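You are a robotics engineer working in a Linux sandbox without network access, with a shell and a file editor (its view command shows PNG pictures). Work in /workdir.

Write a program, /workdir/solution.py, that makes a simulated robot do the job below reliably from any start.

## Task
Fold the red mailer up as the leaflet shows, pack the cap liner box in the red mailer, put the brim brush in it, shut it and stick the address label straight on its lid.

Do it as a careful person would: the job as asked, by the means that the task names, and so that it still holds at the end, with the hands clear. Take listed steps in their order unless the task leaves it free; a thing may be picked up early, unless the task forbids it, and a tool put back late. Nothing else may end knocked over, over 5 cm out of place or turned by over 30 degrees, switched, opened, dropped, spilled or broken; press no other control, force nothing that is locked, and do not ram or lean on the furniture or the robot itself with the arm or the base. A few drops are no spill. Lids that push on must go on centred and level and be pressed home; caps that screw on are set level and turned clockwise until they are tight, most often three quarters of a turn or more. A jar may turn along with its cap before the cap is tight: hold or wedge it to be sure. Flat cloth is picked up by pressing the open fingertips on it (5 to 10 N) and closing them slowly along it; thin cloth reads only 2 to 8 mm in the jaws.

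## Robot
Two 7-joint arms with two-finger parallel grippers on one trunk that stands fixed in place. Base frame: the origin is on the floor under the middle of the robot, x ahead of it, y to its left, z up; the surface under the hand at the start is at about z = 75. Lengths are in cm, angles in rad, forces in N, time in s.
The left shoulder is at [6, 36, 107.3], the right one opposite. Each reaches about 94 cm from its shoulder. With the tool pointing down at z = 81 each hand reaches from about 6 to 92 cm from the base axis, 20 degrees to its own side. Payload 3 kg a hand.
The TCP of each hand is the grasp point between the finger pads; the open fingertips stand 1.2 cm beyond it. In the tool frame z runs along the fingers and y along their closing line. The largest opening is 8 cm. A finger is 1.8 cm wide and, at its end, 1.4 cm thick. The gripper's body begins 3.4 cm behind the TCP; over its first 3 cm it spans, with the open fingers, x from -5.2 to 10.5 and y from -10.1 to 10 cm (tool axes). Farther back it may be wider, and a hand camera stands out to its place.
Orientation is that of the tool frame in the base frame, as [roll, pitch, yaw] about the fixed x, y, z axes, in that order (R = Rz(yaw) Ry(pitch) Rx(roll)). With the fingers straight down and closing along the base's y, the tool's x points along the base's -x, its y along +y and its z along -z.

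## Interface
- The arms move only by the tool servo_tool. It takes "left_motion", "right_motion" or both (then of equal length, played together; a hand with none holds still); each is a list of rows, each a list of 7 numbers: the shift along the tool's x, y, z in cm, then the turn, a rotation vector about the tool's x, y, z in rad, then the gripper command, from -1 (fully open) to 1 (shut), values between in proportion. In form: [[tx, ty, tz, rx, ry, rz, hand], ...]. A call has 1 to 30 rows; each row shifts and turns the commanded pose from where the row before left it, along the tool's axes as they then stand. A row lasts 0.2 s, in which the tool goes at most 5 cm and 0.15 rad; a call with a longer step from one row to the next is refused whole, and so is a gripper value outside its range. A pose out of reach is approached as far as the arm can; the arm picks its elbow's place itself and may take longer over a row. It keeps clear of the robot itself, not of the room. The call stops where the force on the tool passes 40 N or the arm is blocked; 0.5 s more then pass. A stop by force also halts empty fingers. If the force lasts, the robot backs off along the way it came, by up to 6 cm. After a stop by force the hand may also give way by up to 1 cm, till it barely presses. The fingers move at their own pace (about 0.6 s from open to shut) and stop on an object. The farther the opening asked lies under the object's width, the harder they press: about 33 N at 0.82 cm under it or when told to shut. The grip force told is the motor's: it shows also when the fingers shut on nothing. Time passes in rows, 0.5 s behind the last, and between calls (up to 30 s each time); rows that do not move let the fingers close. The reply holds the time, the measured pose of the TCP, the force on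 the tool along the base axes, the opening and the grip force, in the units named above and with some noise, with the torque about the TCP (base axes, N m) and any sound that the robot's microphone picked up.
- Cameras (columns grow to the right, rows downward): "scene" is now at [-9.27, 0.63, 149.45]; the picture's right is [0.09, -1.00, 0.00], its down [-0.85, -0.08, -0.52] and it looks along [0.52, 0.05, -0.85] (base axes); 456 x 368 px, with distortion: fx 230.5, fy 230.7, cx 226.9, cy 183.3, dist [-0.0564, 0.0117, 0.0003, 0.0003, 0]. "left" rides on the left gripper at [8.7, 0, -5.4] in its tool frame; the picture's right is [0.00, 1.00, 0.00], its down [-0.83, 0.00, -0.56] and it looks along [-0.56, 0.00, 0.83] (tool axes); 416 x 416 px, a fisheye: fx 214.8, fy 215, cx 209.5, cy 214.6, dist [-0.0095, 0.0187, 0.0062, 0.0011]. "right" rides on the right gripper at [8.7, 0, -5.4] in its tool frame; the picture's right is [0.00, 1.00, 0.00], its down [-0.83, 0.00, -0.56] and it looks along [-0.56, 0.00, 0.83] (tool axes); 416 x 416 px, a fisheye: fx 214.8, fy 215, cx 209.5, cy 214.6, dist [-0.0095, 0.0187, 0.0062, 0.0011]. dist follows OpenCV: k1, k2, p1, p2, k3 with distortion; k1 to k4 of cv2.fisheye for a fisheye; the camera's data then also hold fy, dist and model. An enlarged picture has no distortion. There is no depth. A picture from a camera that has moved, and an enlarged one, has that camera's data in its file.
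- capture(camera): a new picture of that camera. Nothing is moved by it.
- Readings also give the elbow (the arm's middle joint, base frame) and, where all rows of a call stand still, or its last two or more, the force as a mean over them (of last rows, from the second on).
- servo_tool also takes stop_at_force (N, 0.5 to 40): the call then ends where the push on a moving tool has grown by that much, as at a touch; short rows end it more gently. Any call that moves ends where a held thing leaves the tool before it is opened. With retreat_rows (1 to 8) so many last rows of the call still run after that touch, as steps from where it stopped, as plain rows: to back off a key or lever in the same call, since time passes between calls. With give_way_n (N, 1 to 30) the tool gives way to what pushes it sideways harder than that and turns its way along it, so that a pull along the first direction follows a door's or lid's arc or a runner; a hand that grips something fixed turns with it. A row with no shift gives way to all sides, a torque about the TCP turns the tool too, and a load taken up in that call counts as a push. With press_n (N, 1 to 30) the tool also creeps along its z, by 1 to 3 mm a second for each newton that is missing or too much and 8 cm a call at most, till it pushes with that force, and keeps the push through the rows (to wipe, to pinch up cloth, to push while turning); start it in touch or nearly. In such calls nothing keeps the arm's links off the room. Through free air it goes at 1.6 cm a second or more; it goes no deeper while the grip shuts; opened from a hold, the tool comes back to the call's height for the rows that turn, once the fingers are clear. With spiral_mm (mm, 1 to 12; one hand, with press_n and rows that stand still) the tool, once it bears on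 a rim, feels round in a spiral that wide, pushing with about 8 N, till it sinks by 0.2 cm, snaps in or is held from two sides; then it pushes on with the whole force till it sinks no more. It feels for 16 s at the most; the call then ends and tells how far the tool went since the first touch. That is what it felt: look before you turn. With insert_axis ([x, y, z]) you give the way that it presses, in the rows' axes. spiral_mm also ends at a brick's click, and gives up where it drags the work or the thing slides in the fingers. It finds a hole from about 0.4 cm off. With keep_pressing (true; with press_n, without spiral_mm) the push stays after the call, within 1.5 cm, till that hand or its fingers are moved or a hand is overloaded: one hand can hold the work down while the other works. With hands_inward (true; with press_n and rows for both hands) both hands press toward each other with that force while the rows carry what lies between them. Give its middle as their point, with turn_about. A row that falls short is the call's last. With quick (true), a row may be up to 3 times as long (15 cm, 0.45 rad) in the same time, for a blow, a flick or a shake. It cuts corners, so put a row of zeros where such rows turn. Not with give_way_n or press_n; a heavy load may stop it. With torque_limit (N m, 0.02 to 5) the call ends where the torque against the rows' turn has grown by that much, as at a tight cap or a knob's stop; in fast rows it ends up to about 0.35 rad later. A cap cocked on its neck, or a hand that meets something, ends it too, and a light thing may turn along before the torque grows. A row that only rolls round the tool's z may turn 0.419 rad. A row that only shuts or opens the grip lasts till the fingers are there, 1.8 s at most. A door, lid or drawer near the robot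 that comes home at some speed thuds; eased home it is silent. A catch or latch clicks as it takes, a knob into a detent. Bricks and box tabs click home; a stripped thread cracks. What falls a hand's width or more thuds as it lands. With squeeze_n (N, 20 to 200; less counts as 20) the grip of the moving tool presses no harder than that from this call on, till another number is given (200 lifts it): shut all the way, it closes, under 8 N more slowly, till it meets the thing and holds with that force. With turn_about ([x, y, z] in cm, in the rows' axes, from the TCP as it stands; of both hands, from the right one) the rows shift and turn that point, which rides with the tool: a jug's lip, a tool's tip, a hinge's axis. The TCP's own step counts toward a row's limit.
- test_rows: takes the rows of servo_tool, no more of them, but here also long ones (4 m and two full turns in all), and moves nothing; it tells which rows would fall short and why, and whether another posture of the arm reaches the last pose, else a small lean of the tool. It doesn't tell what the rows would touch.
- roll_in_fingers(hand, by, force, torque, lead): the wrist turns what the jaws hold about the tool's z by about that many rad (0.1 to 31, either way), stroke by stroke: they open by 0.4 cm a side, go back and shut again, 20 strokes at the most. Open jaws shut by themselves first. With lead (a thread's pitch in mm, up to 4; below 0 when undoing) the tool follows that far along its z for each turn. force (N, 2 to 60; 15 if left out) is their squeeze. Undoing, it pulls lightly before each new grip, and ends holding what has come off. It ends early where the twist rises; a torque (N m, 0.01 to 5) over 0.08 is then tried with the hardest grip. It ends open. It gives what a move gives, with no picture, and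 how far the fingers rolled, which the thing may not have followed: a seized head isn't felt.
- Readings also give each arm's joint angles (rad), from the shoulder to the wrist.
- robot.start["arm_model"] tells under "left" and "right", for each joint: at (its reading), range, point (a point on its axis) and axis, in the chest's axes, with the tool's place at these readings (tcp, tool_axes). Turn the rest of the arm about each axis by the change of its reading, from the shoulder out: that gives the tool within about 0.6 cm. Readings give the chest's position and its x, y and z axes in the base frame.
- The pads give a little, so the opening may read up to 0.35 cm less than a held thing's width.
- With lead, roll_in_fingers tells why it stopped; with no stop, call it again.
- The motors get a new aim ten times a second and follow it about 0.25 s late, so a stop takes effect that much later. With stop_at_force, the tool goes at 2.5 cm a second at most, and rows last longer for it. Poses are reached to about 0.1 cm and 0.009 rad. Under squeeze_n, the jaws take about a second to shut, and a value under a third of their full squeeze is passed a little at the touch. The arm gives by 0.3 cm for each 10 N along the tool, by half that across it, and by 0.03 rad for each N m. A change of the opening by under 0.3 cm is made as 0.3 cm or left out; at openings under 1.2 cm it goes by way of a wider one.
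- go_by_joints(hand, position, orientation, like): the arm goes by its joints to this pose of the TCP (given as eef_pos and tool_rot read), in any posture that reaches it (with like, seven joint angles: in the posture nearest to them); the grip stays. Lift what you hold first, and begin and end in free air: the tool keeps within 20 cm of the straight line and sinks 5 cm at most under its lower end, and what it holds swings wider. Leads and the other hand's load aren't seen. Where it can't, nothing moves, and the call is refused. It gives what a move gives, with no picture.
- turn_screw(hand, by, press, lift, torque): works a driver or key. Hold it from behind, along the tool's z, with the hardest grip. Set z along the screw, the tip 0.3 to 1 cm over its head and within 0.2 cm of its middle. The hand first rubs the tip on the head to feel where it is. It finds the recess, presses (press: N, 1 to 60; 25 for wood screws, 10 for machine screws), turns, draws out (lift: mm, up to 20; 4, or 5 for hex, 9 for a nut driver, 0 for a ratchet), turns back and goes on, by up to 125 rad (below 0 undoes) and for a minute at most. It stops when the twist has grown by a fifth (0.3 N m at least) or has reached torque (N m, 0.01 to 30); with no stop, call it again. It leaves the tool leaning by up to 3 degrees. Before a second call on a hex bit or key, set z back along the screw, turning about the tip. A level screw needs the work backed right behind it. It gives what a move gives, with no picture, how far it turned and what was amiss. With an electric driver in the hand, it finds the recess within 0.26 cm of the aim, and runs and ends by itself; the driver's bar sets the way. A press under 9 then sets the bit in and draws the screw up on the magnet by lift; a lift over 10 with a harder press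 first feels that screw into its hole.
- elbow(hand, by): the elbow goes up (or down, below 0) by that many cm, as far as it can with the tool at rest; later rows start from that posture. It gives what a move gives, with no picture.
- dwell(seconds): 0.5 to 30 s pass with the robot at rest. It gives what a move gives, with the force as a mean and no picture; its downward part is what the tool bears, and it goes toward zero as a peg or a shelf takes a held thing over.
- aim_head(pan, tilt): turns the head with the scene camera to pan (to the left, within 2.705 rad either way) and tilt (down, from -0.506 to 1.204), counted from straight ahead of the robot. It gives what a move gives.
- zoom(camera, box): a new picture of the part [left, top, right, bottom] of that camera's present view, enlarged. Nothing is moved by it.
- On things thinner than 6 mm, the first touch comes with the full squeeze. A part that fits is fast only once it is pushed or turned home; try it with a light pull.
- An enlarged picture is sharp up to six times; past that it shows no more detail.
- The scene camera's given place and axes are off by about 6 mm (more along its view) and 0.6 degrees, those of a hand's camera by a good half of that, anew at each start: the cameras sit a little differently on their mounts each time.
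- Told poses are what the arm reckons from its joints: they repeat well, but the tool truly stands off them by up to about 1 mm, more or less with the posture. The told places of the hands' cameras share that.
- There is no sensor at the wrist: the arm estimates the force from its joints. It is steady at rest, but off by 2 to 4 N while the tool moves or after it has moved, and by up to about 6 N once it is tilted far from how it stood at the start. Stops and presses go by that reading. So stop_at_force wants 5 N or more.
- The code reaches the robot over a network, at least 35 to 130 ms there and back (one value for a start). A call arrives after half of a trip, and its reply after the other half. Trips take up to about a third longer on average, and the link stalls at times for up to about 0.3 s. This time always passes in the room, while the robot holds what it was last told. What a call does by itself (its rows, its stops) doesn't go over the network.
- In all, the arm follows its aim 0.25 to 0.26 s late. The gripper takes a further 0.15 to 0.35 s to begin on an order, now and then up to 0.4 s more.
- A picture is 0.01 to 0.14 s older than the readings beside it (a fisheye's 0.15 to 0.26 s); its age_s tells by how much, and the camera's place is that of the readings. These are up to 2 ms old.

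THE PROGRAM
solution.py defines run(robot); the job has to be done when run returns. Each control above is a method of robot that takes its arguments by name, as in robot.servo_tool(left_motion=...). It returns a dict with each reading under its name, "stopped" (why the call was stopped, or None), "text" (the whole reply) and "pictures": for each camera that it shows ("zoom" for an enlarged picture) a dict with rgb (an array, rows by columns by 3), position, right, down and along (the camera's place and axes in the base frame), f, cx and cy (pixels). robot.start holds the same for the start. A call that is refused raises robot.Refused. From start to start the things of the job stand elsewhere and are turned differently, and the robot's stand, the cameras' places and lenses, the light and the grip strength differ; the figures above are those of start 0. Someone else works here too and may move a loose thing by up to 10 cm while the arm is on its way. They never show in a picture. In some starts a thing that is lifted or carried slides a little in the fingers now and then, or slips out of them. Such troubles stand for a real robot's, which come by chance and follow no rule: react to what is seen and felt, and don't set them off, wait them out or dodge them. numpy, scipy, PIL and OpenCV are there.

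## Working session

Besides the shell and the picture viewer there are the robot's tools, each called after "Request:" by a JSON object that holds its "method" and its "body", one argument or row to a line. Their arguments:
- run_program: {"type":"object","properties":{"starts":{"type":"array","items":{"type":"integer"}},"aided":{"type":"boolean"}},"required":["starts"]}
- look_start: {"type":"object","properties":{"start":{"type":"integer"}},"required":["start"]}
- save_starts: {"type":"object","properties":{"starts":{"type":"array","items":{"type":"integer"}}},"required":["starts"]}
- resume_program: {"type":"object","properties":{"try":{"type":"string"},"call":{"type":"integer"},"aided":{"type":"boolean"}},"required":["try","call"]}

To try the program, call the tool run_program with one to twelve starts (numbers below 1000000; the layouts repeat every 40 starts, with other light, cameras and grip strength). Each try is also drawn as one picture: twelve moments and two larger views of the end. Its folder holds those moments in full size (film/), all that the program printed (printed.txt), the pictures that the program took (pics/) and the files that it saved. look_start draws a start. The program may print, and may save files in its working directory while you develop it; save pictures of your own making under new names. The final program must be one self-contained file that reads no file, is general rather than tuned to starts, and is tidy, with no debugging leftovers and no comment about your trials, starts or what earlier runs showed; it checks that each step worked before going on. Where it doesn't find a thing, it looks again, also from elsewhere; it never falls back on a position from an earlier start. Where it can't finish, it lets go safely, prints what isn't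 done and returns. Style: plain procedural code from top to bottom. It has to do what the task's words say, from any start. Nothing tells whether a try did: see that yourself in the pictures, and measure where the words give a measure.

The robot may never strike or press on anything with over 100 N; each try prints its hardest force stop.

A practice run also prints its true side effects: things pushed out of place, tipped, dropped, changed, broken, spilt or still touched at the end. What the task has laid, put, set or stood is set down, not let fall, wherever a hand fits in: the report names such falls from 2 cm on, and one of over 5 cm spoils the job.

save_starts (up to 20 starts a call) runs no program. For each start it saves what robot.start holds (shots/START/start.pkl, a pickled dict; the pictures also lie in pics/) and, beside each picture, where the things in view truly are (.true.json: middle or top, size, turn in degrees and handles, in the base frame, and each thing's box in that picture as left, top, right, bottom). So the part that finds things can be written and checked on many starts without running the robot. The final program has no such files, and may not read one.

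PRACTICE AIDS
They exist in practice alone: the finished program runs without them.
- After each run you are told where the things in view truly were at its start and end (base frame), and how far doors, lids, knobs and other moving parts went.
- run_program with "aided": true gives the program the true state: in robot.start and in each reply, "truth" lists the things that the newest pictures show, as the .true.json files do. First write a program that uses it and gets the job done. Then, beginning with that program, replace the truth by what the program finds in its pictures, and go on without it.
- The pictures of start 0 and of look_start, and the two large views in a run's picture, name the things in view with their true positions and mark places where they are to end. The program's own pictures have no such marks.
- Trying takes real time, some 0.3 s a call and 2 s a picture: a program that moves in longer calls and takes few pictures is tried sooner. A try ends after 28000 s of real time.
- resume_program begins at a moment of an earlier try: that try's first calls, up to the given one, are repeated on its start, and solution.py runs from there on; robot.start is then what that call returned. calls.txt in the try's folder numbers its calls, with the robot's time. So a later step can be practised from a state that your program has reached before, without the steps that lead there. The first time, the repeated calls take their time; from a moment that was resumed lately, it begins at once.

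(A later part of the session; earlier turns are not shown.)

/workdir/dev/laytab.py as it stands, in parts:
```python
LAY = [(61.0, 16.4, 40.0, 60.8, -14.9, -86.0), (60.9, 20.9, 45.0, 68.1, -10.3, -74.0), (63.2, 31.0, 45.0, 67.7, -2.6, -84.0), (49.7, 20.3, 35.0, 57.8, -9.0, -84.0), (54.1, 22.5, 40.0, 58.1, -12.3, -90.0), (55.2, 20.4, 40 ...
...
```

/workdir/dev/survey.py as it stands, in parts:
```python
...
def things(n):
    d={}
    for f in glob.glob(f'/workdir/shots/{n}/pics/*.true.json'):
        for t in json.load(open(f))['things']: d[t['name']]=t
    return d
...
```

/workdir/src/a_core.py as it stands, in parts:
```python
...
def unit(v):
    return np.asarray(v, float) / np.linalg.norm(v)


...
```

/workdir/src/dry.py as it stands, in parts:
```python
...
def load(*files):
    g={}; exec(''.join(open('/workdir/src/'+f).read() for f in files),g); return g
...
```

Request:
{"method": "run_program", "body": {
  "starts": [3],
  "aided": true
}}

```text
start 3: the program crashed; ended at 0 s after 0 calls; force stops 0; side effects: none; picture: runs/072_start3/film.png
truly, at the start (base frame, cm): red mailer middle [49.7, 20.3, 75.1], turned -111.0 degrees; cap liner box middle [52.3, -9.6, 76.6], turned -84.0 degrees; red mailer inside top [50.1, 20.2, 75.3], turned -111.0 degrees; brim brush middle [44.9, -10.5, 76.7], turned -84.0 degrees; address label middle [63.3, -8.4, 83.3], turned -84.0 degrees; red mailer left outer wall middle [53.9, 30.9, 75.1], turned to -0.0 degrees (shut 90.0, open 0.0); cap brush middle [65.9, -32.8, 76.6], turned -62.0 degrees; red mailer left wall top middle [55.2, 34.1, 75.1], turned to -0.0 degrees (shut 90.0, open 0.0); red mailer left back ear middle [60.7, 26.9, 75.1], turned to 0.0 degrees (shut 90.0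, open 0.0); red mailer left front ear middle [46.2, 32.6, 75.1], turned to -0.0 degrees (shut 90.0, open 0.0); red mailer left inner wall middle [56.4, 37.1, 75.1], turned to -0.0 degrees (shut 90.0, open 0.0); red mailer back wall middle [57.2, 17.4, 75.1], turned to -0.0 degrees (shut 90.0, open 0.0); label feeder middle [67.3, -8.0, 79.5], turned -84.0 degrees; red mailer front wall middle [42.4, 23.2, 75.1], turned to 0.0 degrees (shut 90.0, open 0.0); red mailer left lid wing middle [67.8, 23.3, 75.1], turned to 0.0 degrees (shut 90.0, open 0.0); parcel board middle [57.8, -9.0, 75.4], turned -84.0 degrees
truly, at the end (base frame, cm): red mailer middle [49.7, 20.3, 75.1], turned -111.0 degrees; cap liner box middle [52.3, -9.6, 76.6], turned -84.0 degrees; red mailer inside top [50.1, 20.2, 75.3], turned -111.0 degrees; brim brush middle [44.9, -10.5, 76.7], turned -84.0 degrees; address label middle [63.3, -8.4, 83.3], turned -84.0 degrees; red mailer left outer wall middle [53.9, 30.9, 75.1], turned to -0.0 degrees (shut 90.0, open 0.0); cap brush middle [65.9, -32.8, 76.6], turned -62.0 degrees; red mailer left wall top middle [55.2, 34.1, 75.1], turned to -0.0 degrees (shut 90.0, open 0.0); red mailer left back ear middle [60.7, 26.9, 75.1], turned to 0.0 degrees (shut 90.0, open 0.0); red mailer left front ear middle [46.2, 32.6, 75.1], turned to -0.0 degrees (shut 90.0, open 0.0); red mailer left inner wall middle [56.4, 37.1, 75.1], turned to -0.0 degrees (shut 90.0, open 0.0); red mailer back wall middle [57.2, 17.4, 75.1], turned to -0.0 degrees (shut 90.0, open 0.0); label feeder middle [67.3, -8.0, 79.5], turned -84.0 degrees; red mailer front wall middle [42.4, 23.2, 75.1], turned to 0.0 degrees (shut 90.0, open 0.0); red mailer left lid wing middle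 [67.8, 23.3, 75.1], turned to 0.0 degrees (shut 90.0, open 0.0); parcel board middle [57.8, -9.0, 75.4], turned -84.0 degrees
truly, parts that move: red mailer left outer wall turns from 90 (shut) to 0 (open) degrees: -0 at the start, -0 to -0 on the way, -0 at the end; red mailer left wall top turns from 90 (shut) to 0 (open) degrees: -0 at the start, -0 to -0 on the way, -0 at the end; red mailer left back ear turns from 90 (shut) to 0 (open) degrees: 0 at the start, 0 to 0 on the way, 0 at the end; red mailer left front ear turns from 90 (shut) to 0 (open) degrees: -0 at the start, -0 to -0 on the way, -0 at the end; red mailer left inner wall turns from 90 (shut) to 0 (open) degrees: -0 at the start, -0 to -0 on the way, -0 at the end; red mailer back wall turns from 90 (shut) to 0 (open) degrees: -0 at the start, -0 to -0 on the way, -0 at the end; red mailer front wall turns from 90 (shut) to 0 (open) degrees: 0 at the start, 0 to 0 on the way, 0 at the end; red mailer left lid wing turns from 90 (shut) to 0 (open) degrees: 0 at the start, 0 to 0 on the way, 0 at the end
Traceback (most recent call last):
  File "solution.py", line 1005, in run
    _run(robot)
    ~~~~^^^^^^^
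  File "solution.py", line 853, in run
    survey()
    ~~~~~~^^
  File "solution.py", line 970, in survey
    r = min(LAY.values(), key=lambda r: np.hypot(r[0] - S["mailer"][0, 3], r[1] - S["mailer"][1, 3]) + np.hypot(r[3] - S["liner"][0, 3], r[4] - S["liner"][1, 3]) / 10)
            ^^^^^^^^^^
AttributeError: 'list' object has no attribute 'values'
```

```bash
cd /workdir; ./last
```

```text
/workdir/runs/072_start3
09:12:29cat: /workdir/runs/072_start3/log.txt: No such file or directory
tail: cannot open '/workdir/runs/072_start3/calls.txt' for reading: No such file or directory
```

```bash
cd /workdir/src; sed -i 's/LAY.values()/LAY/' y_truth.py; ./mk
```

```text
(no output)
```

Request:
{"method": "run_program", "body": {
  "starts": [3],
  "aided": true
}}

```text
start 3: the program ran to its end; ended at 79 s after 56 calls; force stops 0; side effects: parcel right inner is still touched; picture: runs/073_start3/film.png
truly, at the start (base frame, cm): red mailer middle [49.7, 20.3, 75.1], turned -111.0 degrees; cap liner box middle [52.3, -9.6, 76.6], turned -84.0 degrees; red mailer inside top [50.1, 20.2, 75.3], turned -111.0 degrees; brim brush middle [44.9, -10.5, 76.7], turned -84.0 degrees; address label middle [63.3, -8.4, 83.3], turned -84.0 degrees; red mailer left outer wall middle [53.9, 30.9, 75.1], turned to -0.0 degrees (shut 90.0, open 0.0); cap brush middle [65.9, -32.8, 76.6], turned -62.0 degrees; red mailer left wall top middle [55.2, 34.1, 75.1], turned to -0.0 degrees (shut 90.0, open 0.0); red mailer left back ear middle [60.7, 26.9, 75.1], turned to 0.0 degrees (shut 90.0, open 0.0); red mailer left front ear middle [46.2, 32.6, 75.1], turned to -0.0 degrees (shut 90.0, open 0.0); red mailer left inner wall middle [56.4,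 37.1, 75.1], turned to -0.0 degrees (shut 90.0, open 0.0); red mailer back wall middle [57.2, 17.4, 75.1], turned to -0.0 degrees (shut 90.0, open 0.0); label feeder middle [67.3, -8.0, 79.5], turned -84.0 degrees; red mailer front wall middle [42.4, 23.2, 75.1], turned to 0.0 degrees (shut 90.0, open 0.0); red mailer left lid wing middle [67.8, 23.3, 75.1], turned to 0.0 degrees (shut 90.0, open 0.0); parcel board middle [57.8, -9.0, 75.4], turned -84.0 degrees
truly, at the end (base frame, cm): red mailer middle [44.6, 24.2, 75.2], turned -90.0 degrees; cap liner box middle [52.3, -9.6, 76.6], turned -84.0 degrees; red mailer inside top [45.0, 24.2, 75.3], turned -90.0 degrees; brim brush middle [44.9, -10.5, 76.7], turned -84.0 degrees; address label middle [63.3, -8.4, 83.3], turned -84.0 degrees; red mailer right wall top middle [44.5, 9.4, 75.1], turned to -0.3 degrees (shut 90.0, open 0.0); red mailer right inner wall middle [44.5, 6.1, 75.1], turned to 0.3 degrees (shut 90.0, open 0.0); red mailer right outer wall middle [44.5, 12.8, 75.2], turned to -0.0 degrees (shut 90.0, open 0.0); red mailer right front ear middle [37.7, 14.1, 77.3], turned to 0.0 degrees (shut 90.0, open 0.0); red mailer right back ear middle [51.7, 14.0, 76.9], turned to 0.1 degrees (shut 90.0, open 0.0); red mailer right lid wing middle [58.1, 14.7, 81.6], turned to 0.1 degrees (shut 90.0, open 0.0); red mailer left front ear middle [37.8, 34.4, 77.3], turned to 0.3 degrees (shut 90.0, open 0.0); red mailer front wall middle [37.7, 24.3, 77.4], turned to 48.9 degrees (shut 90.0, open 0.0); red mailer back wall middle [52.0, 24.2, 77.0], turned to 36.1 degrees (shut 90.0, open 0.0); red mailer lid middle [58.2, 24.1, 81.6], turned to 0.3 degrees (shut 90.0, open 0.0); red mailer left outer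 wall middle [44.7, 35.6, 75.2], turned to 0.4 degrees (shut 90.0, open 0.0)
truly, parts that move: red mailer left outer wall turns from 90 (shut) to 0 (open) degrees: -0 at the start, -0 to 0.8 on the way, 0.4 at the end; red mailer left wall top turns from 90 (shut) to 0 (open) degrees: -0 at the start, -0 to -0 on the way, 0 at the end; red mailer left back ear turns from 90 (shut) to 0 (open) degrees: 0 at the start, 0 to 1.4 on the way, 1.4 at the end; red mailer left front ear turns from 90 (shut) to 0 (open) degrees: -0 at the start, -0 to 1.4 on the way, 0.3 at the end; red mailer left inner wall turns from 90 (shut) to 0 (open) degrees: -0 at the start, -0 to -0 on the way, 0 at the end; red mailer back wall turns from 90 (shut) to 0 (open) degrees: -0 at the start, -0 to 60.8 on the way, 36.1 at the end; red mailer front wall turns from 90 (shut) to 0 (open) degrees: 0 at the start, 0 to 58.9 on the way, 48.9 at the end; red mailer left lid wing turns from 90 (shut) to 0 (open) degrees: 0 at the start, 0 to 1.3 on the way, 0.4 at the end
```

```bash
cd /workdir; ./last
```

```text
/workdir/runs/073_start3
edge 35.0 board -1.9
[look] t=3.5 d[0.00,0.00]-0.0 
[look] t=6.8 d[0.00,0.00]-0.0 
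[look] t=10.0 d[0.00,0.00]-0.0 
[surveyed] t=10.0 d[0.00,0.00]-0.0 
[at] t=10.0 d[0.00,0.00]-0.0 
[look] t=13.9 d[0.00,0.00]-0.0 
[look] t=23.0 d[1.04,0.80]-5.0 
[at] t=23.0 d[0.00,-0.00]0.0 
[hold] t=28.6 L[-6.1,4.3,0.5] f[2,-5,17] w7.97 d[0.00,-0.00]0.0 
[pinch] t=38.0 R[5.5,-6.6,3.8] f[3,-3,10] w0.31 d[-0.04,0.50]1.0 F=59 
[carried] t=41.6 R[5.5,-6.5,3.8] f[3,-2,10] w0.3 d[0.12,0.80]-0.2 
[hold] t=45.2 L[-10.0,16.3,0.6] f[2,-4,13] w1.53 d[0.12,0.80]-0.2 F=57 
[swung] t=53.0 L[-10.2,16.5,0.6] f[-1,2,10] w1.51 R[5.5,-1.2,11.9] f[-1,0,0] w0.28 d[0.05,2.90]0.8 tilt49 F=29 B=48 
[carried] t=64.8 R[5.4,-6.6,3.9] f[2,-2,14] w0.29 d[0.04,0.60]-1.0 F=59 B=36 
  drift right 0.52 0.004 f1 t=67.2
  drift right 0.58 0.000 f1 t=68.2
  drift right 0.17 0.008 f0 t=70.1
[look] t=71.2 d[0.04,0.50]0.0 F=49 
  drift right 0.20 0.010 f1 t=73.9
[hold] t=75.5 R[15.0,0.1,0.5] f[4,-4,17] w6.98 d[-0.10,0.10]0.0 
  !! 78.6 left hand out of reach, approached as far as the arm can row 11 (row 11: the arm would meet the robot's body; short by 0.8 cm and 0.087 rad)
  drift left 15.24 0.086 f1 t=78.6
[SETBACK a hand could not go its way] t=78.6 L[-7.3,-12.4,16.0] f[-1,1,0] w7.04 R[15.0,0.1,0.5] f[4,-4,18] w6.98 d[-0.10,0.10]0.0 
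move:183 < go:190 < crease_front:385 < raise_front_and_back:419
liner [33.80,7.70,2.50] 6.0
brush [34.70,0.30,2.60] 6.0
label [32.60,18.70,8.30] 6.0
F=49 B=36 lid=0 tuck=0 Lw=0 Lf=0 Lb=1 Lo=0 Lt=0 Li=0 Rw=0 Rf=0 Rb=0 Ro=-0 Rt=-0 Ri=0
56 78.6 s servo_tool
09:15:51
```

```bash
cd /workdir; cat dev/s2.py | head -150; cat runs/058*/log.txt | cut -c1-170 | head -30
```

```text
def other(h): return 'right' if h == 'left' else 'left'
def sg(h): return 1 if h == 'right' else -1
def wait(t): note(S['robot'].dwell(seconds=t))
def look(): S['F'] = true_frame()
def travel(h, T, w, lift=6, via=()):
    """over to T by way of a height, turning with the camera outward"""
    A = C(h); z = max(A[2, 3], T[2, 3]) + lift
    way = [up(A, z - A[2, 3]), *via]
    if gap(A, T)[1] > 1.9:
        way.append(pose([*((A[:2, 3] + T[:2, 3]) / 2), z], axes([0, 0, -1], [-sg(h), 0, 0])))
    move(**{h: [(p, w) for p in way + [up(T, z - T[2, 3]), T]]}, step=4.5, turn=0.148)
def press(h, x, y, lean, w, depth=0.8):
    s = sg(h)
    H = lambda d: press_pose(x, y, [-lean*s, 0, -1], [0, -s, 0], d)
    travel(h, H(-0.6), w, 3); move(**{h: H(depth)}, step=0.3); log('hold', [h])
def front():
    look()
    def at(a):
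        w=np.interp(a,[0,30,60],[5.6,3.6,1.6])
        return along(W(a,6.1,5.5,w/2-0.15,30),np.interp(a,[30,60],[2.0,2.5])),w
    out=shift(at(0)[0],[0,-2.5,0])
    press('left', -6, 4.3, 0.3, 8, 0.7)
    move(right=[up(out,8),out],rgrip=5.6); move(right=[out,at(-3)])
    move(right=[at(b) for b in range(0,66,5)],step=1)
    move(right=[(W(62,3.6,5.5),1.6)]); move(right=[W(62,3.6,5.5)]*2,rgrip=0); log('pinch', ['right'])
def pitched(T, p):
    H = S['F'] @ pose([0, 4.9, 0.15], np.eye(3))
    return H @ pose([0, 0, 0], rot([1, 0, 0], -p)) @ np.linalg.inv(H) @ T
def lean(T, t):
    """turned about the closing axis through the fingertips, wrist going toward the camera's side"""
    return T @ pose([0, 0, 1.2], rot([0, 1, 0], -t)) @ pose([0, 0, -1.2], np.eye(3))
def swing(top):
    lift_off('left', 2.5); press('left', -10, 16.2, 0.36, 1.5, 0.65)
    P = lambda p: pitched(W(max(62 - p, 20), 3.6, 5.5), p)
    way = [P(p) for p in np.linspace(0, top, 13)]
    move(right=way + [way[-1]], step=1.5); log('swing')
    move(right=[P(p) for p in np.linspace(top, 0.55*top, 6)], step=1.5); log('swung', [])
    lift_off('left', 3); move(left=[shift(C('left'), [-5, 0, 16]), tool([-17, 18, 24], [0, 0, -1], [0, 1, 0])], step=4)
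    move(right=[P(p) for p in np.linspace(0.55*top, 0, 7)], step=1.5); log('down', ['right'])
    move(right=[W(b, 3.6, 5.5) for b in np.linspace(62, 108, 6)], step=1.5); log('Ftop', ['right']); move(right=[W(b, 3.6, 5.5) for b in np.linspace(108, 60, 6)], step=1.5)
    move(right=[C('right')]*2, rgrip=3); move(right=along(C('right'), -5)); log('let go', [])
def post(y, z, cam, lean=0, x=1.5):
    """long axis along X; (y,z) is the leading lower edge; cam=+1: camera to the rear, pushing to the front"""
    zz = np.array([0, -cam*sind(lean), -cosd(lean)]); xx = np.array([0, cam*cosd(lean), -sind(lean)])
    return tool(np.array([x, y, z]) + 0.85*xx, zz, np.cross(zz, xx))
def on_wall(a, r, s, lean=0):
    """s=-1 front, +1 back"""
    give = np.interp(a, [100, 140], [0, 0.15])
    return post(s*(4.9 + r*cosd(a) + 0.15*sind(a)), 0.15 + r*sind(a) - 0.15*cosd(a) - give, s, lean)
def crease_front(top):
    way = [post(-11, 3.6, -1), post(-8, 4.4, -1), post(-6, 5.5, -1)] + [on_wall(a, np.interp(a, [90, 130, 157], [5.5, 5, 5]), -1) for a in np.linspace(90, top, 10)]
    travel('left', way[0], 7, 0, [shift(way[0], [-8, -1, 8])])
    move(left=way + [way[-1]], step=1); log('F'); wait(6)
    move(left=way[:2:-1] + [post(-8, 5.5, -1), post(-8, 14, -1, 0, -6)], step=1.5); log('Frel', [])
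    move(left=[tool([-14, 5, 20], [0, 0, -1], [0, 1, 0])], step=4)
def crease_back(top):
    arc = lambda a, r=18.5: post(4.9 + r*cosd(a), r*sind(a), 1, np.interp(a, [20, 60, 100, 135], [12, 20, 20, 0]), -0.5)
    way = [arc(a) for a in np.linspace(30, 118, 10)]
    start = post(24.3, 9.3, 1, 12, -0.5)
    move(left=[shift(start, [-8, 0, 13]), shift(start, [0, 0, 8]), start], lgrip=7, step=4, turn=0.148)
    move(left=way, step=3); log('B', ['left'])
    low = [on_wall(a, 5.2, 1, np.interp(a, [110, 135], [10, 0])) for a in np.linspace(112, top, 7)]
    move(left=[arc(116, 12), low[0]], step=2); log('slid', ['left'])
    move(left=low, step=1); log('Btop'); wait(4)
    move(left=low[::-1] + [arc(108, 12), arc(100), arc(85), post(14, 18, 1, 20, -0.5), post(15, 25, 1, 5, -4)], step=2); log('Brel', [])
    move(left=tool([-16, 5, 24], [0, 0, -1], [0, 1, 0]), step=4)
def part1():
    slide_to(flat_frame(S['edge'] + 7.5, S['bl'] + 24)); front(); swing(104)
def part2():
    look(); press('right', 17.5, 0, 0.36, 7, 0.75); crease_front(149); crease_back(149); lift_off('right', 3)
def at_front(s, a, r=4.1):
    t = 90 - a; T = tool([5.5*s, -4.9 - r*cosd(a), 0.15 + r*sind(a)], [0, sind(t), -cosd(t)], [0, -s*cosd(t), -s*sind(t)])
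    return lean(T, S.get('lean', 20))
def grab_front(h, a, to=90, down=0.2):
    s = sg(h)
    travel(h, at_front(s, a, 8), 3.5, 3); move(**{h: at_front(s, a)}); move(**{h: [(C(h), 0)]*3})
    move(**{h: [at_front(s, b) for b in np.linspace(a, to, 3)] + [up(at_front(s, to), -down)]}, step=1); log('grab', [h])
def let_go(h):
    move(**{h: [(C(h), 3)]}); move(**{h: along(C(h), -5)})
def carry(h, x, y, yaw=-90):
    F1 = pose([x, y, 75], rot([0, 0, 1], yaw)); G = F1 @ np.linalg.inv(S['F']) @ C(h)
    move(**{h: [up(C(h), 0.8), up(G, 0.8), G]}, step=1.5); S['F'] = F1; log('carried', [h])
def park(h, z=20):
    s = sg(h)
    move(**{h: [up(C(h), 4), tool([20*s, -6, z], [0, 0, -1], [0, -s, 0])]}, step=4, turn=0.148)
def finger(s, tip, t, az, w):
    """the inner finger's end at tip; tool leaning out to side s by t, turned toward the front by az, camera on the low side"""
    d = np.array([s*cosd(az), -sind(az), 0]); across = np.array([s*sind(az), cosd(az), 0])
    return tool(tip + across*(w/2 + 0.7), -d*sind(t) - [0, 0, cosd(t)], [d[1], -d[0], 0]), w
def ears(h, B, F=90, top=146, dwell=4):
    s = sg(h)
    def at(a, e, r, z, W):   # e=+1 back ear, -1 front ear
        g = np.interp(a, [0, 90], [1.1, 1.15])
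        return rot([1, 0, 0], e*(W - 90)) @ [s*(8 + r*cosd(a) + g*sind(a)), e*(g*cosd(a) - r*sind(a)), z] + [0, e*4.9, 0.15]
    A = np.linspace(-20, top, 13); I = lambda a, v: np.interp(a, [-12, 5, 20, 35, 50, 70, 100, 130], v)
    way = [finger(s, at(a, -1, 3.3, 3.2, F), 5, 90, 8) for a in A]
    travel(h, shift(way[0][0], [2*s, 0, 0]), 8, 4)
    move(**{h: way}, step=1.5); log('front ear', [h]); wait(dwell)
    move(**{h: way[-2:-6:-1] + [shift(way[-6][0], [3*s, 0, 1])]}, step=1.5); log('rel', [])
    way = [finger(s, at(a, 1, I(a, [3.8, 3.8, 3.8, 3.7, 3.5, 3.3, 3.3, 3.3]), I(a, [4, 4, 4, 4, 3.9, 3.7, 3.4, 3.2]), B), I(a, [40, 39, 36, 33, 29, 25, 22, 20]), I(a, [33, 50, 62, 75, 85, 90, 90, 90]), 8) for a in A]
    move(**{h: [(shift(way[0][0], [2.6*s, -5, 1.5]), 8), shift(way[0][0], [2.6*s, 0, 0.5])]}, step=3); log('ear0', [h])
    move(**{h: way[:5]}, step=1.5); log('ear45', [h])
    move(**{h: way[5:]}, step=1.5); log('back ear', [h]); wait(dwell)
    move(**{h: way[-2:-6:-1] + [shift(way[-6][0], [4*s, -1, 1])]}, step=1.5); log('rel', [])
def jaw(s, x, z, w, t=0, y=-1.2, f=1):
    """closing along X, camera to the front, leaning out by t; (x, z): the pad's end of the inner (f=1) or outer (f=-1) finger"""
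    u = np.array([s*cosd(t), 0, -sind(t)])
    return tool(np.array([s*x, y, z]) + f*u*w/2, [-s*sind(t), 0, -cosd(t)], -s*u), w
def raise_side(h, top, lift=5.5):
    s = sg(h); o = other(h)
    P = lambda x, z, t=40, w=8: jaw(s, x, z, w, t, -1.2, -1)
    travel(h, P(23, 4)[0], 8, 3); held = C(o).copy()
    move(**{h: [P(23, 1.25)], o: up(held, lift)}, step=1.2); log('lifted')
    move(**{h: [P(19.9, 1.25)]}, step=1.5); move(**{o: held}, step=1); log('under', [h])
    def Q(a):
        t = np.interp(a, [45, 88], [40, 8]); c = np.interp(a, [12, 45, 70], [1.5, 1.5, 2.2])
        return P(8.32 + 12.75*cosd(a) - c*sind(t), 0.15 + 12.75*sind(a) - c*cosd(t), t, np.interp(a, [45, 88], [8, 4]))
    move(**{h: [Q(a) for a in np.linspace(12, top, 9)]}, step=2); log('raised', [h])
    low = 0.55*top - 16
    move(**{h: [Q(a) for a in np.linspace(top, low + 6, 5)] + [(shift(Q(low)[0], [3*s, 0, 0]), 8)]}, step=2.5); log('rest', [])
def roll(h, a):
    s = sg(h); P = lambda x, z, t=0: jaw(s, x, z, 8, t)
    z = np.clip(12.7*sind(a) - 2.0, 1.2, 4.6)
    travel(h, P(23.5, z, 15)[0], 8, 2)
    move(**{h: [P(19.7, z, 15), P(19, 5.3, 15), P(17.5, 7, 15), P(15, 8.3, 10), P(12, 9, 5), P(9, 9.3), P(7, 9.0)]}, step=1.5); log('up', [h])
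    move(**{h: [P(5.5, 8.2), P(4.8, 6.5)]}, step=1); log('over', [h])
    move(**{h: [jaw(s, 4.6, 5, 7), jaw(s, 5, 3.6, 5), jaw(s, 5.8, 3.2, 2.7)]}, step=0.7); log('cage', [h])
def push_back(h):
    s = sg(h); T = lambda y, z, w: (tool([4.5*s, y, z], [0, 0, -1], [0, -s, 0]), w)
    A = C(h); move(**{h: [(shift(up(A, 100 - A[2, 3]), [0, 3, 0]), 8), T(10.5, 24, 8), T(10.5, 17.5, 8)]}, step=4, turn=0.148)
    move(**{h: [T(5, 18, 4), T(2.0, 18, 4)]}, step=1.5); log('pushed', [])
    move(**{h: [T(6.5, 18, 8), T(6.5, 24, 8), (tool([20*s, 0, 22], [0, 0, -1], [0, -s, 0]), 8)]}, step=3); log('left it', [])
def click(h):
    s = sg(h); Q = lambda z, w: (jaw(s, 7.75, z, 0)[0], w); heard = False
    move(**{h: [Q(2.5, 2.5), Q(2.4, 1.3)]}, step=0.4)
    for w, hard in ((1.02, 1.4), (0.96, 1.3), (1.06, 1.25)):
        move(**{h: [Q(2.25, 1.6)]*2}); S['grip'][h] = 1 - w/4; move(**{h: [C(h)]*3}); chain('shut', h)
        r = move(**{h: [Q(hard, w)]*4}, step=0.15); chain('press', h); heard |= 'click' in r['text']
        if heard: break
        move(**{h: [Q(2.25, w)]}, step=0.3)
    move(**{h: [Q(2.2, 1.3), Q(2.6, 3.5), Q(9, 3.5)]}, step=1.5); chain('open', h)
    return heard
def chain(tag, h='left'):
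    a, b, c = (ang(f'{h} {n}') for n in ('outer wall', 'wall top', 'inner wall')); r = S['last']; Fi = np.linalg.inv(S['F'])
    p = np.array([8.32, 0.15]) + sum(l*np.array([cosd(t), sind(t)]) for l, t in ((6.11, a), (0.67, a+b), (6.05, a+b+c)))
    say(f"[{tag}] t={r['time']} {fmt([a,b,c],1)} end{fmt(p)} tip{fmt((Fi @ S[h] @ [0,0,1.2,1])[:3])} f{fmt(Fi[:3,:3] @ r[h+'_wrist_force'],0)} w{r[h+'_width']} F{ang('front wall'):.1f} B{ang('back wall'):.1f}")
def at_tuck(s, B, lid, r=3.0):
    d = lambda a: np.array([0, cosd(a), sind(a)]); p = np.array([3.5*s, 4.9, 0.15]) + 6.1*d(B) + (9.46 + r)*d(B + lid)
    return lean(tool(p + [0.7*s, 0, 0], -d(B + lid), s*d(B + lid + 90)), 25)
[grab] t=117.4 L tip[-5.47, -4.84, 4.25] f[-0.2, -1.2, 7.4] w0.29 @[44.1, 20.7, 75.2] -98.0 t0 F=90 B=83 LFe=-8 RFe=-8 LBe=-12 RBe=-12
[carried] t=119.6 L tip[-5.56, -4.97, 4.24] f[0.3, 0.2, 8.6] w0.29 @[46.0, 30.1, 75.1] -90.0 t0 F=90 B=83 lid=2 LFe=-8 LBe=-12
[front ear] t=126.4 R tip[10.64, -2.08, 3.39] f[1.2, 1.0, 0.5] w7.97 @[46.1, 30.2, 75.2] -90.0 t0 F=90 LFe=-8 RFe=151 LBe=-12 RBe=-12
[rel] t=133.0 @[46.0, 30.2, 75.2] -90.0 t0 F=90 B=82 LFe=-8 RFe=88 LBe=-12 RBe=-12
[ear0] t=135.8 R tip[16.32, 11.67, 4.38] f[-1.4, -0.7, -1.6] w7.99 @[46.0, 30.2, 75.1] -90.0 t0 F=90 B=82 LFe=-8 LBe=-12 RBe=-12
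[ear45] t=138.2 R tip[16.26, 5.4, 4.29] f[1.0, 0.8, 0.5] w7.96 @[46.1, 30.3, 75.3] -89.0 t1 F=91 LFe=-8 RFe=88 LBe=-12 RBe=40
[back ear] t=140.6 R tip[10.66, 2.43, 3.72] f[0.7, -0.4, 0.9] w7.97 @[46.0, 30.3, 75.1] -90.0 t0 F=90 B=84 LFe=-8 RFe=88 RBe=144
[rel] t=147.4 @[46.0, 30.3, 75.1] -90.0 t0 F=90 LFe=-8 RFe=88 LBe=-12 RBe=82
[lifted] t=151.2 L tip[-5.55, -4.97, 9.57] f[0.7, 1.0, 0.5] w0.29 R tip[19.93, -1.24, 3.8] f[-1.2, -1.6, -1.7] w7.99 @[45.4, 30.1, 78.1] -90.0 t29 F=61 B=77 LFe=-8 RFe=88
[under] t=154.2 R tip[16.82, -1.19, 3.86] f[-1.5, -1.3, -1.4] w8.0 @[46.0, 30.1, 75.2] -90.0 t0 F=90 B=77 LFe=-8 RFe=88 LBe=-8 RBe=82 Ro=8 Rt=4 Ri=4
[raised] t=156.6 R tip[11.82, -1.23, 11.09] f[-0.2, -0.9, -2.2] w7.12 @[46.1, 30.1, 75.2] -90.0 t0 F=90 LFe=-8 RFe=88 LBe=-8 RBe=82 Ro=49 Rt=8 Ri=7
[rest] t=158.6 @[46.0, 30.1, 75.2] -90.0 t0 F=90 B=77 LFe=-8 RFe=88 LBe=-8 RBe=82 Ro=21 Rt=1 Ri=1
  drift right [-0.03, 0.02, 0.26] 0.007 f4 t=172.5
[grab] t=172.5 R tip[5.48, -4.93, 4.31] f[-0.0, -1.8, 3.3] w0.29 @[46.1, 30.2, 75.1] -90.0 t0 F=90 B=77 lid=2 LFe=-8 RFe=88 RBe=82 Ro=21 Rt=1 Ri=1
[carried] t=175.8 R tip[5.52, -4.94, 4.3] f[-1.6, -1.3, 3.9] w0.29 @[51.9, 15.1, 75.2] -90.0 t0 F=90 B=77 lid=2 LFe=-8 RFe=88 RBe=82 Ro=20 Rt=1 Ri=1
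[front ear] t=183.3 L tip[-10.49, -2.01, 3.4] f[-1.2, 1.7, -0.9] w7.99 @[52.0, 15.0, 75.1] -90.0 t0 F=90 LFe=151 RFe=88 LBe=-8 RBe=82 Ro=20 Rt=1
[rel] t=189.9 @[52.0, 15.0, 75.2] -90.0 t0 F=90 B=77 LFe=87 RFe=88 LBe=-8 RBe=82 Ro=20 Rt=1
[ear0] t=192.7 L tip[-16.22, 12.05, 4.11] f[-0.1, 0.1, -1.2] w8.0 @[52.0, 15.0, 75.2] -90.0 t0 F=90 B=77 RFe=88 LBe=-8 RBe=82 Ro=20 Rt=1 Ri=1
[ear45] t=195.1 L tip[-16.13, 5.79, 4.38] f[-0.4, 1.2, 0.5] w7.96 @[52.0, 15.0, 75.2] -90.0 t0 F=90 LFe=87 RFe=88 LBe=34 RBe=82 Ro=20 Rt=1
[back ear] t=197.5 L tip[-10.51, 2.86, 3.95] f[0.7, 0.5, -0.1] w7.97 @[52.0, 15.0, 75.1] -90.0 t0 F=90 LFe=87 RFe=88 LBe=148 RBe=82 Ro=20 Rt=1
[rel] t=204.3 @[52.0, 15.0, 75.2] -90.0 t0 F=90 LFe=87 RFe=88 LBe=84 RBe=82 Ro=20 Rt=1
  drift right [-0.07, -0.04, -0.28] 0.007 f2 t=208.1
[lifted] t=208.1 L tip[-19.86, -1.09, 3.86] f[-0.4, 0.3, 0.3] w8.0 R tip[5.62, -4.9, 9.53] f[-1.0, -0.2, -1.3] w0.29 @[51.2, 15.0, 78.0] -90.0 t30 F=60 LFe=87 RFe=88 LBe=
[under] t=211.1 L tip[-16.76, -1.11, 3.9] f[0.8, 1.1, -0.4] w8.0 @[52.1, 15.1, 75.2] -90.0 t1 F=89 B=74 LFe=87 RFe=88 LBe=84 RBe=82 Lo=8 Lt=4 Li=3 Ro=20 Rt=1
[raised] t=213.5 L tip[-9.25, -1.18, 11.21] f[-2.1, 0.9, 0.2] w5.67 @[52.1, 15.1, 75.2] -90.0 t1 F=89 LFe=87 RFe=88 LBe=84 RBe=82 Lo=66 Lt=8 Li=7 Ro=20 Rt=1
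[rest] t=215.9 @[52.1, 15.1, 75.2] -90.0 t1 F=89 B=74 LFe=87 RFe=88 RBe=82 Lo=30 Lt=1 Li=1 Ro=20 Rt=1 Ri=1
[pushed] t=222.1 @[51.9, 15.2, 75.2] -89.0 t0 F=89 B=84 lid=11 tuck=7 RFe=88 RBe=82 Ro=20 Rt=1 Ri=1
[left it] t=224.7 @[52.1, 15.1, 75.2] -90.0 t1 F=89 B=84 lid=2 LFe=87 RFe=88 LBe=84 RBe=82 Ro=20 Rt=1 Ri=1
[up] t=232.7 L tip[-11.06, -1.13, 9.07] f[-3.1, 1.9, -1.0] w7.93 @[52.1, 15.0, 75.2] -90.0 t0 F=89 LFe=90 RFe=88 LBe=90 RBe=82 Lo=90 Lt=34 Li=12 Ro=20 Rt=1
[over] t=234.1 L tip[-8.79, -1.16, 6.57] f[-1.0, 0.8, 1.6] w7.97 @[52.1, 15.0, 75.2] -90.0 t0 F=89 LFe=90 RFe=88 LBe=90 RBe=82 Lo=90 Lt=79 Li=11 Ro=20 Rt=1
```

View /workdir/runs/073_start3/film.png

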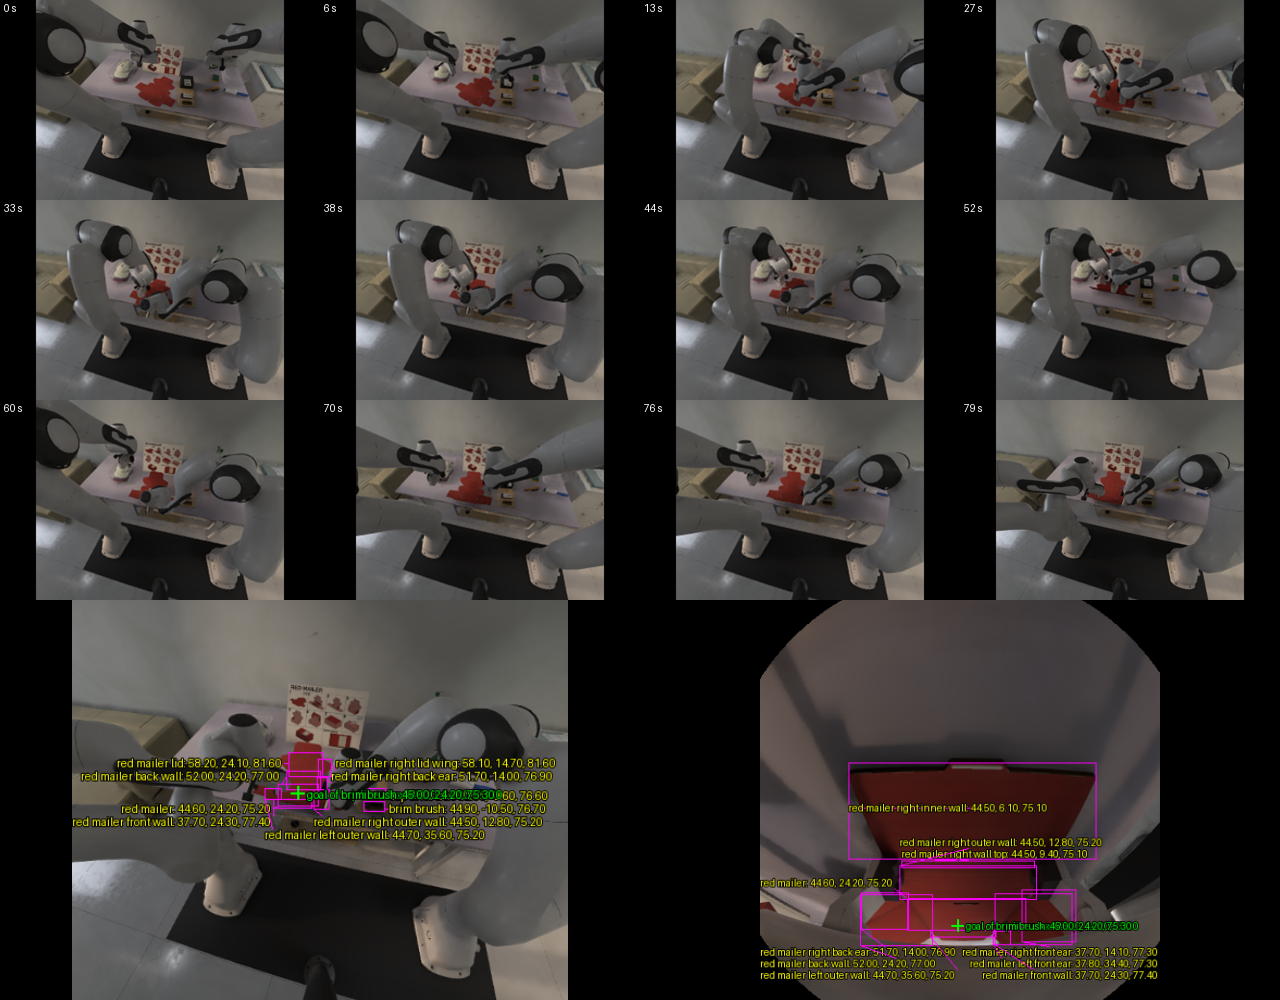

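```bash
cd /workdir; for d in $(grep -l "swung" runs/*/log.txt | tail -4); do echo $d; grep -E "pinch|swing|swung|down|Ftop|let go|hold|\[F\]|Btop|Brel" $d/log.txt | head -14 | cut -c1-190; done; cat runs/073*/track.txt | tail -12
```

```text
runs/057_start20/log.txt
runs/057_start3/log.txt
runs/057_start7/log.txt
runs/073_start3/log.txt
53.0 0.199 0.586 -0.168 2.117 0.841 0.602 -2.29 0.527 0.543 0.497 1.927 -0.693 0.717 -0.07
54.4 0.211 0.522 -0.185 2.149 0.799 0.634 -2.246 0.529 0.545 0.497 1.923 -0.693 0.724 -0.068
56.6 0.244 -0.173 -0.346 2.416 -0.082 0.887 -1.644 0.529 0.545 0.497 1.923 -0.693 0.724 -0.068
59.8 0.244 -0.171 -0.346 2.412 -0.08 0.89 -1.646 0.827 0.623 0.281 1.997 -1.201 0.648 0.529
63.4 0.244 -0.169 -0.346 2.412 -0.08 0.89 -1.646 0.866 0.614 0.237 1.998 -1.168 0.618 0.517
64.8 0.244 -0.169 -0.346 2.412 -0.08 0.89 -1.646 0.873 0.646 0.243 1.946 -1.161 0.632 0.476
67.2 0.244 -0.169 -0.346 2.412 -0.08 0.89 -1.646 0.867 0.648 0.25 1.944 -1.145 0.632 0.461
68.2 0.244 -0.169 -0.346 2.412 -0.08 0.89 -1.646 0.866 0.539 0.293 2.016 -1.08 0.672 0.435
70.1 0.108 -0.539 -0.356 2.848 -0.251 0.817 -1.604 0.365 0.079 0.536 2.258 -0.052 0.815 -0.644
73.9 0.108 -0.538 -0.356 2.848 -0.251 0.819 -1.604 0.485 0.642 0.325 2.136 -0.183 0.255 -0.66
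75.5 0.108 -0.538 -0.356 2.848 -0.251 0.819 -1.604 0.485 0.661 0.325 2.126 -0.185 0.243 -0.663
78.6 0.993 -1.091 -1.105 3.033 -1.059 1.14 0.801 0.485 0.663 0.326 2.126 -0.185 0.243 -0.663grep: runs/057_start20/log.txt/log.txt: Not a directory
grep: runs/057_start3/log.txt/log.txt: Not a directory
grep: runs/057_start7/log.txt/log.txt: Not a directory
grep: runs/073_start3/log.txt/log.txt: Not a directory
```

```bash
cd /workdir; for d in runs/057_start3/log.txt runs/057_start7/log.txt; do echo $d; grep -E "pinch|swing|swung|down|Ftop|let go|hold|\[F\]|Btop|Brel" $d | head -14 | cut -c1-190; done; python - <<'E'
import sys; sys.path.insert(0,'dev'); import geo, numpy as np
t=np.loadtxt('runs/073_start3/track.txt')
for r in t[::2]:
    o=[]
    for h,q in (('left',r[1:8]),('right',r[8:15])):
        T,P,A=geo.fk(h,q); sh,el,w=P[1],P[3],P[5]
        u=geo.unit(w-sh); e=el-sh-u*((el-sh)@u); up=geo.unit(np.array([0,0,1])-u*u[2]); side=np.cross(up,u)*(1 if h=='left' else -1)
        o.append(f"{h[0]} swivel {np.degrees(np.arctan2(e@side,e@up)):.0f} q{np.round(q,1).tolist()}")
    print(r[0],*o)
E
```

```text
runs/057_start3/log.txt
[hold] t=13.0 L tip[-6.03, 4.32, 0.55] f[1.0, -5.2, 20.2] w7.94 @[43.3, 21.1, 75.2] -95.0 t0 
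[pinch] t=21.8 R tip[5.49, -6.33, 3.4] f[-3.1, 0.0, 1.8] w0.3 @[43.6, 21.1, 75.1] -94.0 t0 F=61 Lw=1 LFe=1 LBe=1 Lo=1
[hold] t=26.4 L tip[-9.99, 16.23, 0.59] f[0.9, -5.8, 17.4] w1.45 @[43.7, 20.9, 75.2] -95.0 t0 F=61 LFe=1 LBe=1
[swing] t=31.4 L tip[-10.05, 16.42, 0.6] f[0.4, 0.0, 15.1] w1.45 R tip[5.61, 9.08, 12.89] f[-2.9, -3.9, 7.1] w0.3 @[49.5, 20.3, 80.0] -94.0 t96 F=30 B=96 LBe=1 Lo=-7
[swung] t=34.2 @[45.9, 20.7, 79.3] -94.0 t51 F=26 B=49 lid=2 LBe=1
[down] t=41.0 R tip[5.48, -6.66, 3.38] f[-0.7, 0.3, 5.0] w0.3 @[43.5, 20.9, 75.1] -96.0 t0 F=60 B=40 LFe=-1
[Ftop] t=43.9 R tip[5.49, -3.87, 3.73] f[0.7, -1.4, 6.1] w0.29 @[43.2, 21.0, 75.1] -95.0 t0 F=108 B=40 lid=2 LFe=-1
[let go] t=49.9 @[43.4, 20.9, 75.1] -96.0 t0 F=54 B=40 LFe=-1
[hold] t=53.9 R tip[17.53, 0.0, 0.59] f[2.4, -4.8, 17.5] w6.98 @[43.4, 20.9, 75.2] -96.0 t0 F=54 B=40
[F] t=64.5 L tip[1.49, -1.68, 3.19] f[0.4, -7.2, 16.6] w6.92 R tip[17.45, 0.13, 0.59] f[1.1, -2.8, 15.0] w6.98 @[43.8, 20.9, 75.1] -97.0 t0 F=142 B=40 lid=1 LFe=-8 RFe=-8 LBe=1
[Btop] t=91.6 L tip[1.51, 1.92, 3.61] f[-0.9, 13.9, 22.2] w6.98 R tip[17.36, 0.09, 0.57] f[-0.2, -0.4, 15.6] w6.96 @[43.9, 20.9, 75.1] -97.0 t0 F=85 B=143 lid=3 RFe=-8 LBe=-8 RBe=-8
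[Brel] t=102.5 @[44.0, 20.9, 75.2] -97.0 t0 F=82 B=85 lid=2 tuck=0 RFe=-8 RBe=-12
runs/057_start7/log.txt
[hold] t=36.2 L tip[-6.0, 4.37, 0.52] f[-1.8, -3.8, 20.6] w7.99 @[57.9, 23.1, 75.2] -86.0 t0 RFe=1 LBe=1
[pinch] t=45.1 R tip[5.56, -6.47, 3.49] f[1.0, 3.2, 1.7] w0.29 @[58.3, 23.1, 75.1] -85.0 t0 F=60 Lw=1 LFe=1 RFe=1 LBe=1 Lo=1
[hold] t=49.7 L tip[-10.08, 16.22, 0.56] f[-1.4, -5.2, 16.5] w1.49 @[58.2, 23.0, 75.1] -86.0 t0 F=60 LFe=1 RFe=1 LBe=1
[swing] t=53.6 L tip[-10.11, 16.46, 0.56] f[-2.8, 0.4, 16.4] w1.49 R tip[5.67, 3.4, 13.44] f[-2.3, -1.8, 1.3] w0.29  <right hand out of reach, approached as far as the arm can: row 16 (row 1
[swung] t=54.4  <right hand out of reach, approached as far as the arm can: row 1 (row 1: the arm is stretched; short by 1.3 cm and 0.087 rad)>@[62.0, 23.1, 79.9] -85.0 t72 F=29 B=70 lid=1 R
[down] t=62.0 R tip[5.32, -6.29, 3.53] f[5.1, -0.9, 8.4] w0.29 @[58.6, 23.2, 75.1] -87.0 t0 F=60 B=30 LFe=1 RFe=1 LBe=1 Lo=0
[Ftop] t=64.7 R tip[5.33, -3.45, 3.92] f[0.4, 0.4, 8.1] w0.29 @[58.2, 23.2, 75.2] -87.0 t0 F=108 B=30 LFe=1 RFe=1
[let go] t=70.6 @[58.2, 23.2, 75.2] -87.0 t0 F=54 B=30 tuck=1 LFe=1 RFe=1
[hold] t=74.5 R tip[17.48, 0.03, 0.58] f[3.1, -3.4, 14.7] w6.98 @[58.2, 23.2, 75.2] -87.0 t0 F=54 B=30 RFe=1
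[F] t=84.1 L tip[1.5, -1.56, 3.19] f[0.0, -5.4, 13.2] w6.98 R tip[17.43, 0.18, 0.6] f[0.6, 0.2, 13.0] w6.96 @[59.0, 23.2, 75.1] -88.0 t0 F=141 B=30 LFe=-7 RFe=-7 LBe=1
[Btop] t=112.6 L tip[1.49, 1.35, 2.79] f[0.6, 1.3, -0.3] w7.01 R tip[17.43, 0.17, 0.6] f[-0.3, 1.0, 12.4] w6.96 @[58.9, 23.2, 75.2] -88.0 t0 F=84 B=27 LFe=-4 RFe=-4 LBe=1
[Brel] t=123.2 @[58.9, 23.2, 75.2] -88.0 t0 F=84 B=27 tuck=1 RFe=-4
2.4 l swivel 1 q[0.0, -0.6, -0.0, 2.6, -0.0, 1.1, 0.0] r swivel -1 q[0.4, -0.1, 0.4, 2.1, 0.0, 1.0, 0.8]
8.9 l swivel 3 q[0.2, -0.2, -0.3, 2.4, -0.1, 0.9, -1.6] r swivel 3 q[0.2, 0.1, 0.4, 2.1, -0.1, 1.0, -0.9]
16.4 l swivel -4 q[0.3, 0.9, -0.1, 1.6, 0.1, 0.7, -1.8] r swivel 10 q[0.6, 0.6, 0.3, 2.1, -0.4, 0.4, 0.0]
21.9 l swivel -4 q[0.3, 0.3, -0.2, 2.1, 0.1, 0.8, -1.6] r swivel 6 q[0.4, 0.2, 0.6, 2.3, -0.2, 0.7, -0.5]
28.6 l swivel -2 q[0.3, 0.4, -0.1, 2.5, 1.0, 0.4, -2.4] r swivel 6 q[0.4, 0.2, 0.6, 2.3, -0.2, 0.7, -0.5]
32.6 l swivel -2 q[0.3, 0.4, -0.1, 2.5, 1.0, 0.4, -2.4] r swivel 10 q[0.9, 0.7, 0.3, 2.0, -1.3, 0.7, 0.7]
36.8 l swivel -2 q[0.3, 0.4, -0.1, 2.5, 1.0, 0.4, -2.4] r swivel 10 q[0.8, 0.6, 0.3, 2.0, -1.2, 0.7, 0.6]
39.4 l swivel -2 q[0.3, 0.3, -0.1, 2.5, 0.9, 0.4, -2.3] r swivel 10 q[0.8, 0.6, 0.3, 2.0, -1.2, 0.7, 0.6]
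41.6 l swivel -2 q[0.4, 0.2, -0.2, 2.6, 0.7, 0.5, -2.1] r swivel 10 q[0.8, 0.6, 0.3, 2.0, -1.2, 0.7, 0.5]
45.2 l swivel -5 q[0.2, 0.6, -0.2, 2.1, 0.8, 0.6, -2.3] r swivel 10 q[0.8, 0.6, 0.3, 2.0, -1.2, 0.7, 0.5]
53.0 l swivel -5 q[0.2, 0.6, -0.2, 2.1, 0.8, 0.6, -2.3] r swivel 14 q[0.5, 0.5, 0.5, 1.9, -0.7, 0.7, -0.1]
56.6 l swivel 4 q[0.2, -0.2, -0.3, 2.4, -0.1, 0.9, -1.6] r swivel 14 q[0.5, 0.5, 0.5, 1.9, -0.7, 0.7, -0.1]
63.4 l swivel 4 q[0.2, -0.2, -0.3, 2.4, -0.1, 0.9, -1.6] r swivel 8 q[0.9, 0.6, 0.2, 2.0, -1.2, 0.6, 0.5]
67.2 l swivel 4 q[0.2, -0.2, -0.3, 2.4, -0.1, 0.9, -1.6] r swivel 9 q[0.9, 0.6, 0.2, 1.9, -1.1, 0.6, 0.5]
70.1 l swivel 11 q[0.1, -0.5, -0.4, 2.8, -0.3, 0.8, -1.6] r swivel 2 q[0.4, 0.1, 0.5, 2.3, -0.1, 0.8, -0.6]
75.5 l swivel 11 q[0.1, -0.5, -0.4, 2.8, -0.3, 0.8, -1.6] r swivel 12 q[0.5, 0.7, 0.3, 2.1, -0.2, 0.2, -0.7]
```

```bash
cd /workdir/dev; python - <<'E'
from survey import *
from laytab import LAY
import collections
c=collections.Counter()
for n in range(40):
    d=things(n); c.update(k for k in d if 'mailer' not in k)
print(c)
for n in (3,18,0,7,6,36):
    d=things(n); print(n,LAY[n])
    for k,t in d.items():
        if 'mailer' not in k and k not in ('cap liner box','brim brush','address label','label feeder','parcel board'): print('   ',k,t['centre'],t['size'],t['yaw'],t.get('foot_top_z'))
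E
python - <<'E'
import pickle,glob,cv2,numpy as np
ims=[]
for i in (1,2,3):
    L=pickle.load(open(f'/workdir/runs/073_start3/look{i:02d}.pkl','rb'))
    ims.append(np.hstack([cv2.resize(L['views'][k]['rgb'],(416,416)) for k in ('left','scene','right')]))
    print({k:(v['rgb'].shape,[x for x in v if x!='rgb']) for k,v in L['views'].items()} if i==1 else '')
cv2.imwrite('/workdir/m.png',np.vstack(ims)[...,::-1])
E
```

```text
Counter({'cap liner box': 40, 'brim brush': 40, 'address label': 40, 'parcel board': 31, 'label feeder': 26, 'cap brush': 10, 'lint roller roll': 1, 'sponge': 1, 'box lid': 1})
3 (49.7, 20.3, 35.0, 57.8, -9.0, -84.0)
    cap brush [65.9, -32.8, 76.6] [17.5, 3.8, 3.2] -62.0 [75.0, 78.2]
18 (52.1, 23.6, 35.0, 54.1, -9.9, -87.0)
0 (61.0, 16.4, 40.0, 60.8, -14.9, -86.0)
7 (67.1, 25.5, 50.0, 72.8, -7.9, -82.0)
    cap brush [80.9, -32.8, 76.6] [17.5, 3.8, 3.2] -62.0 [75.0, 78.2]
6 (59.9, 22.1, 40.0, 64.2, -11.0, 85.0)
    cap brush [70.9, -32.8, 76.6] [17.5, 3.8, 3.2] -62.0 [75.0, 78.2]
{'left': ((416, 416, 3), ['position', 'right', 'down', 'along', 'f', 'cx', 'cy', 'fy', 'dist', 'model', 'age_s']), 'right': ((416, 416, 3), ['position', 'right', 'down', 'along', 'f', 'cx', 'cy', 'fy', 'dist', 'model', 'age_s']), 'scene': ((373, 456, 3), ['position', 'right', 'down', 'along', 'f', 'cx', 'cy', 'age_s'])}

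Traceback (most recent call last):
  File "<stdin>", line 11, in <module>
KeyError: 'size'
```

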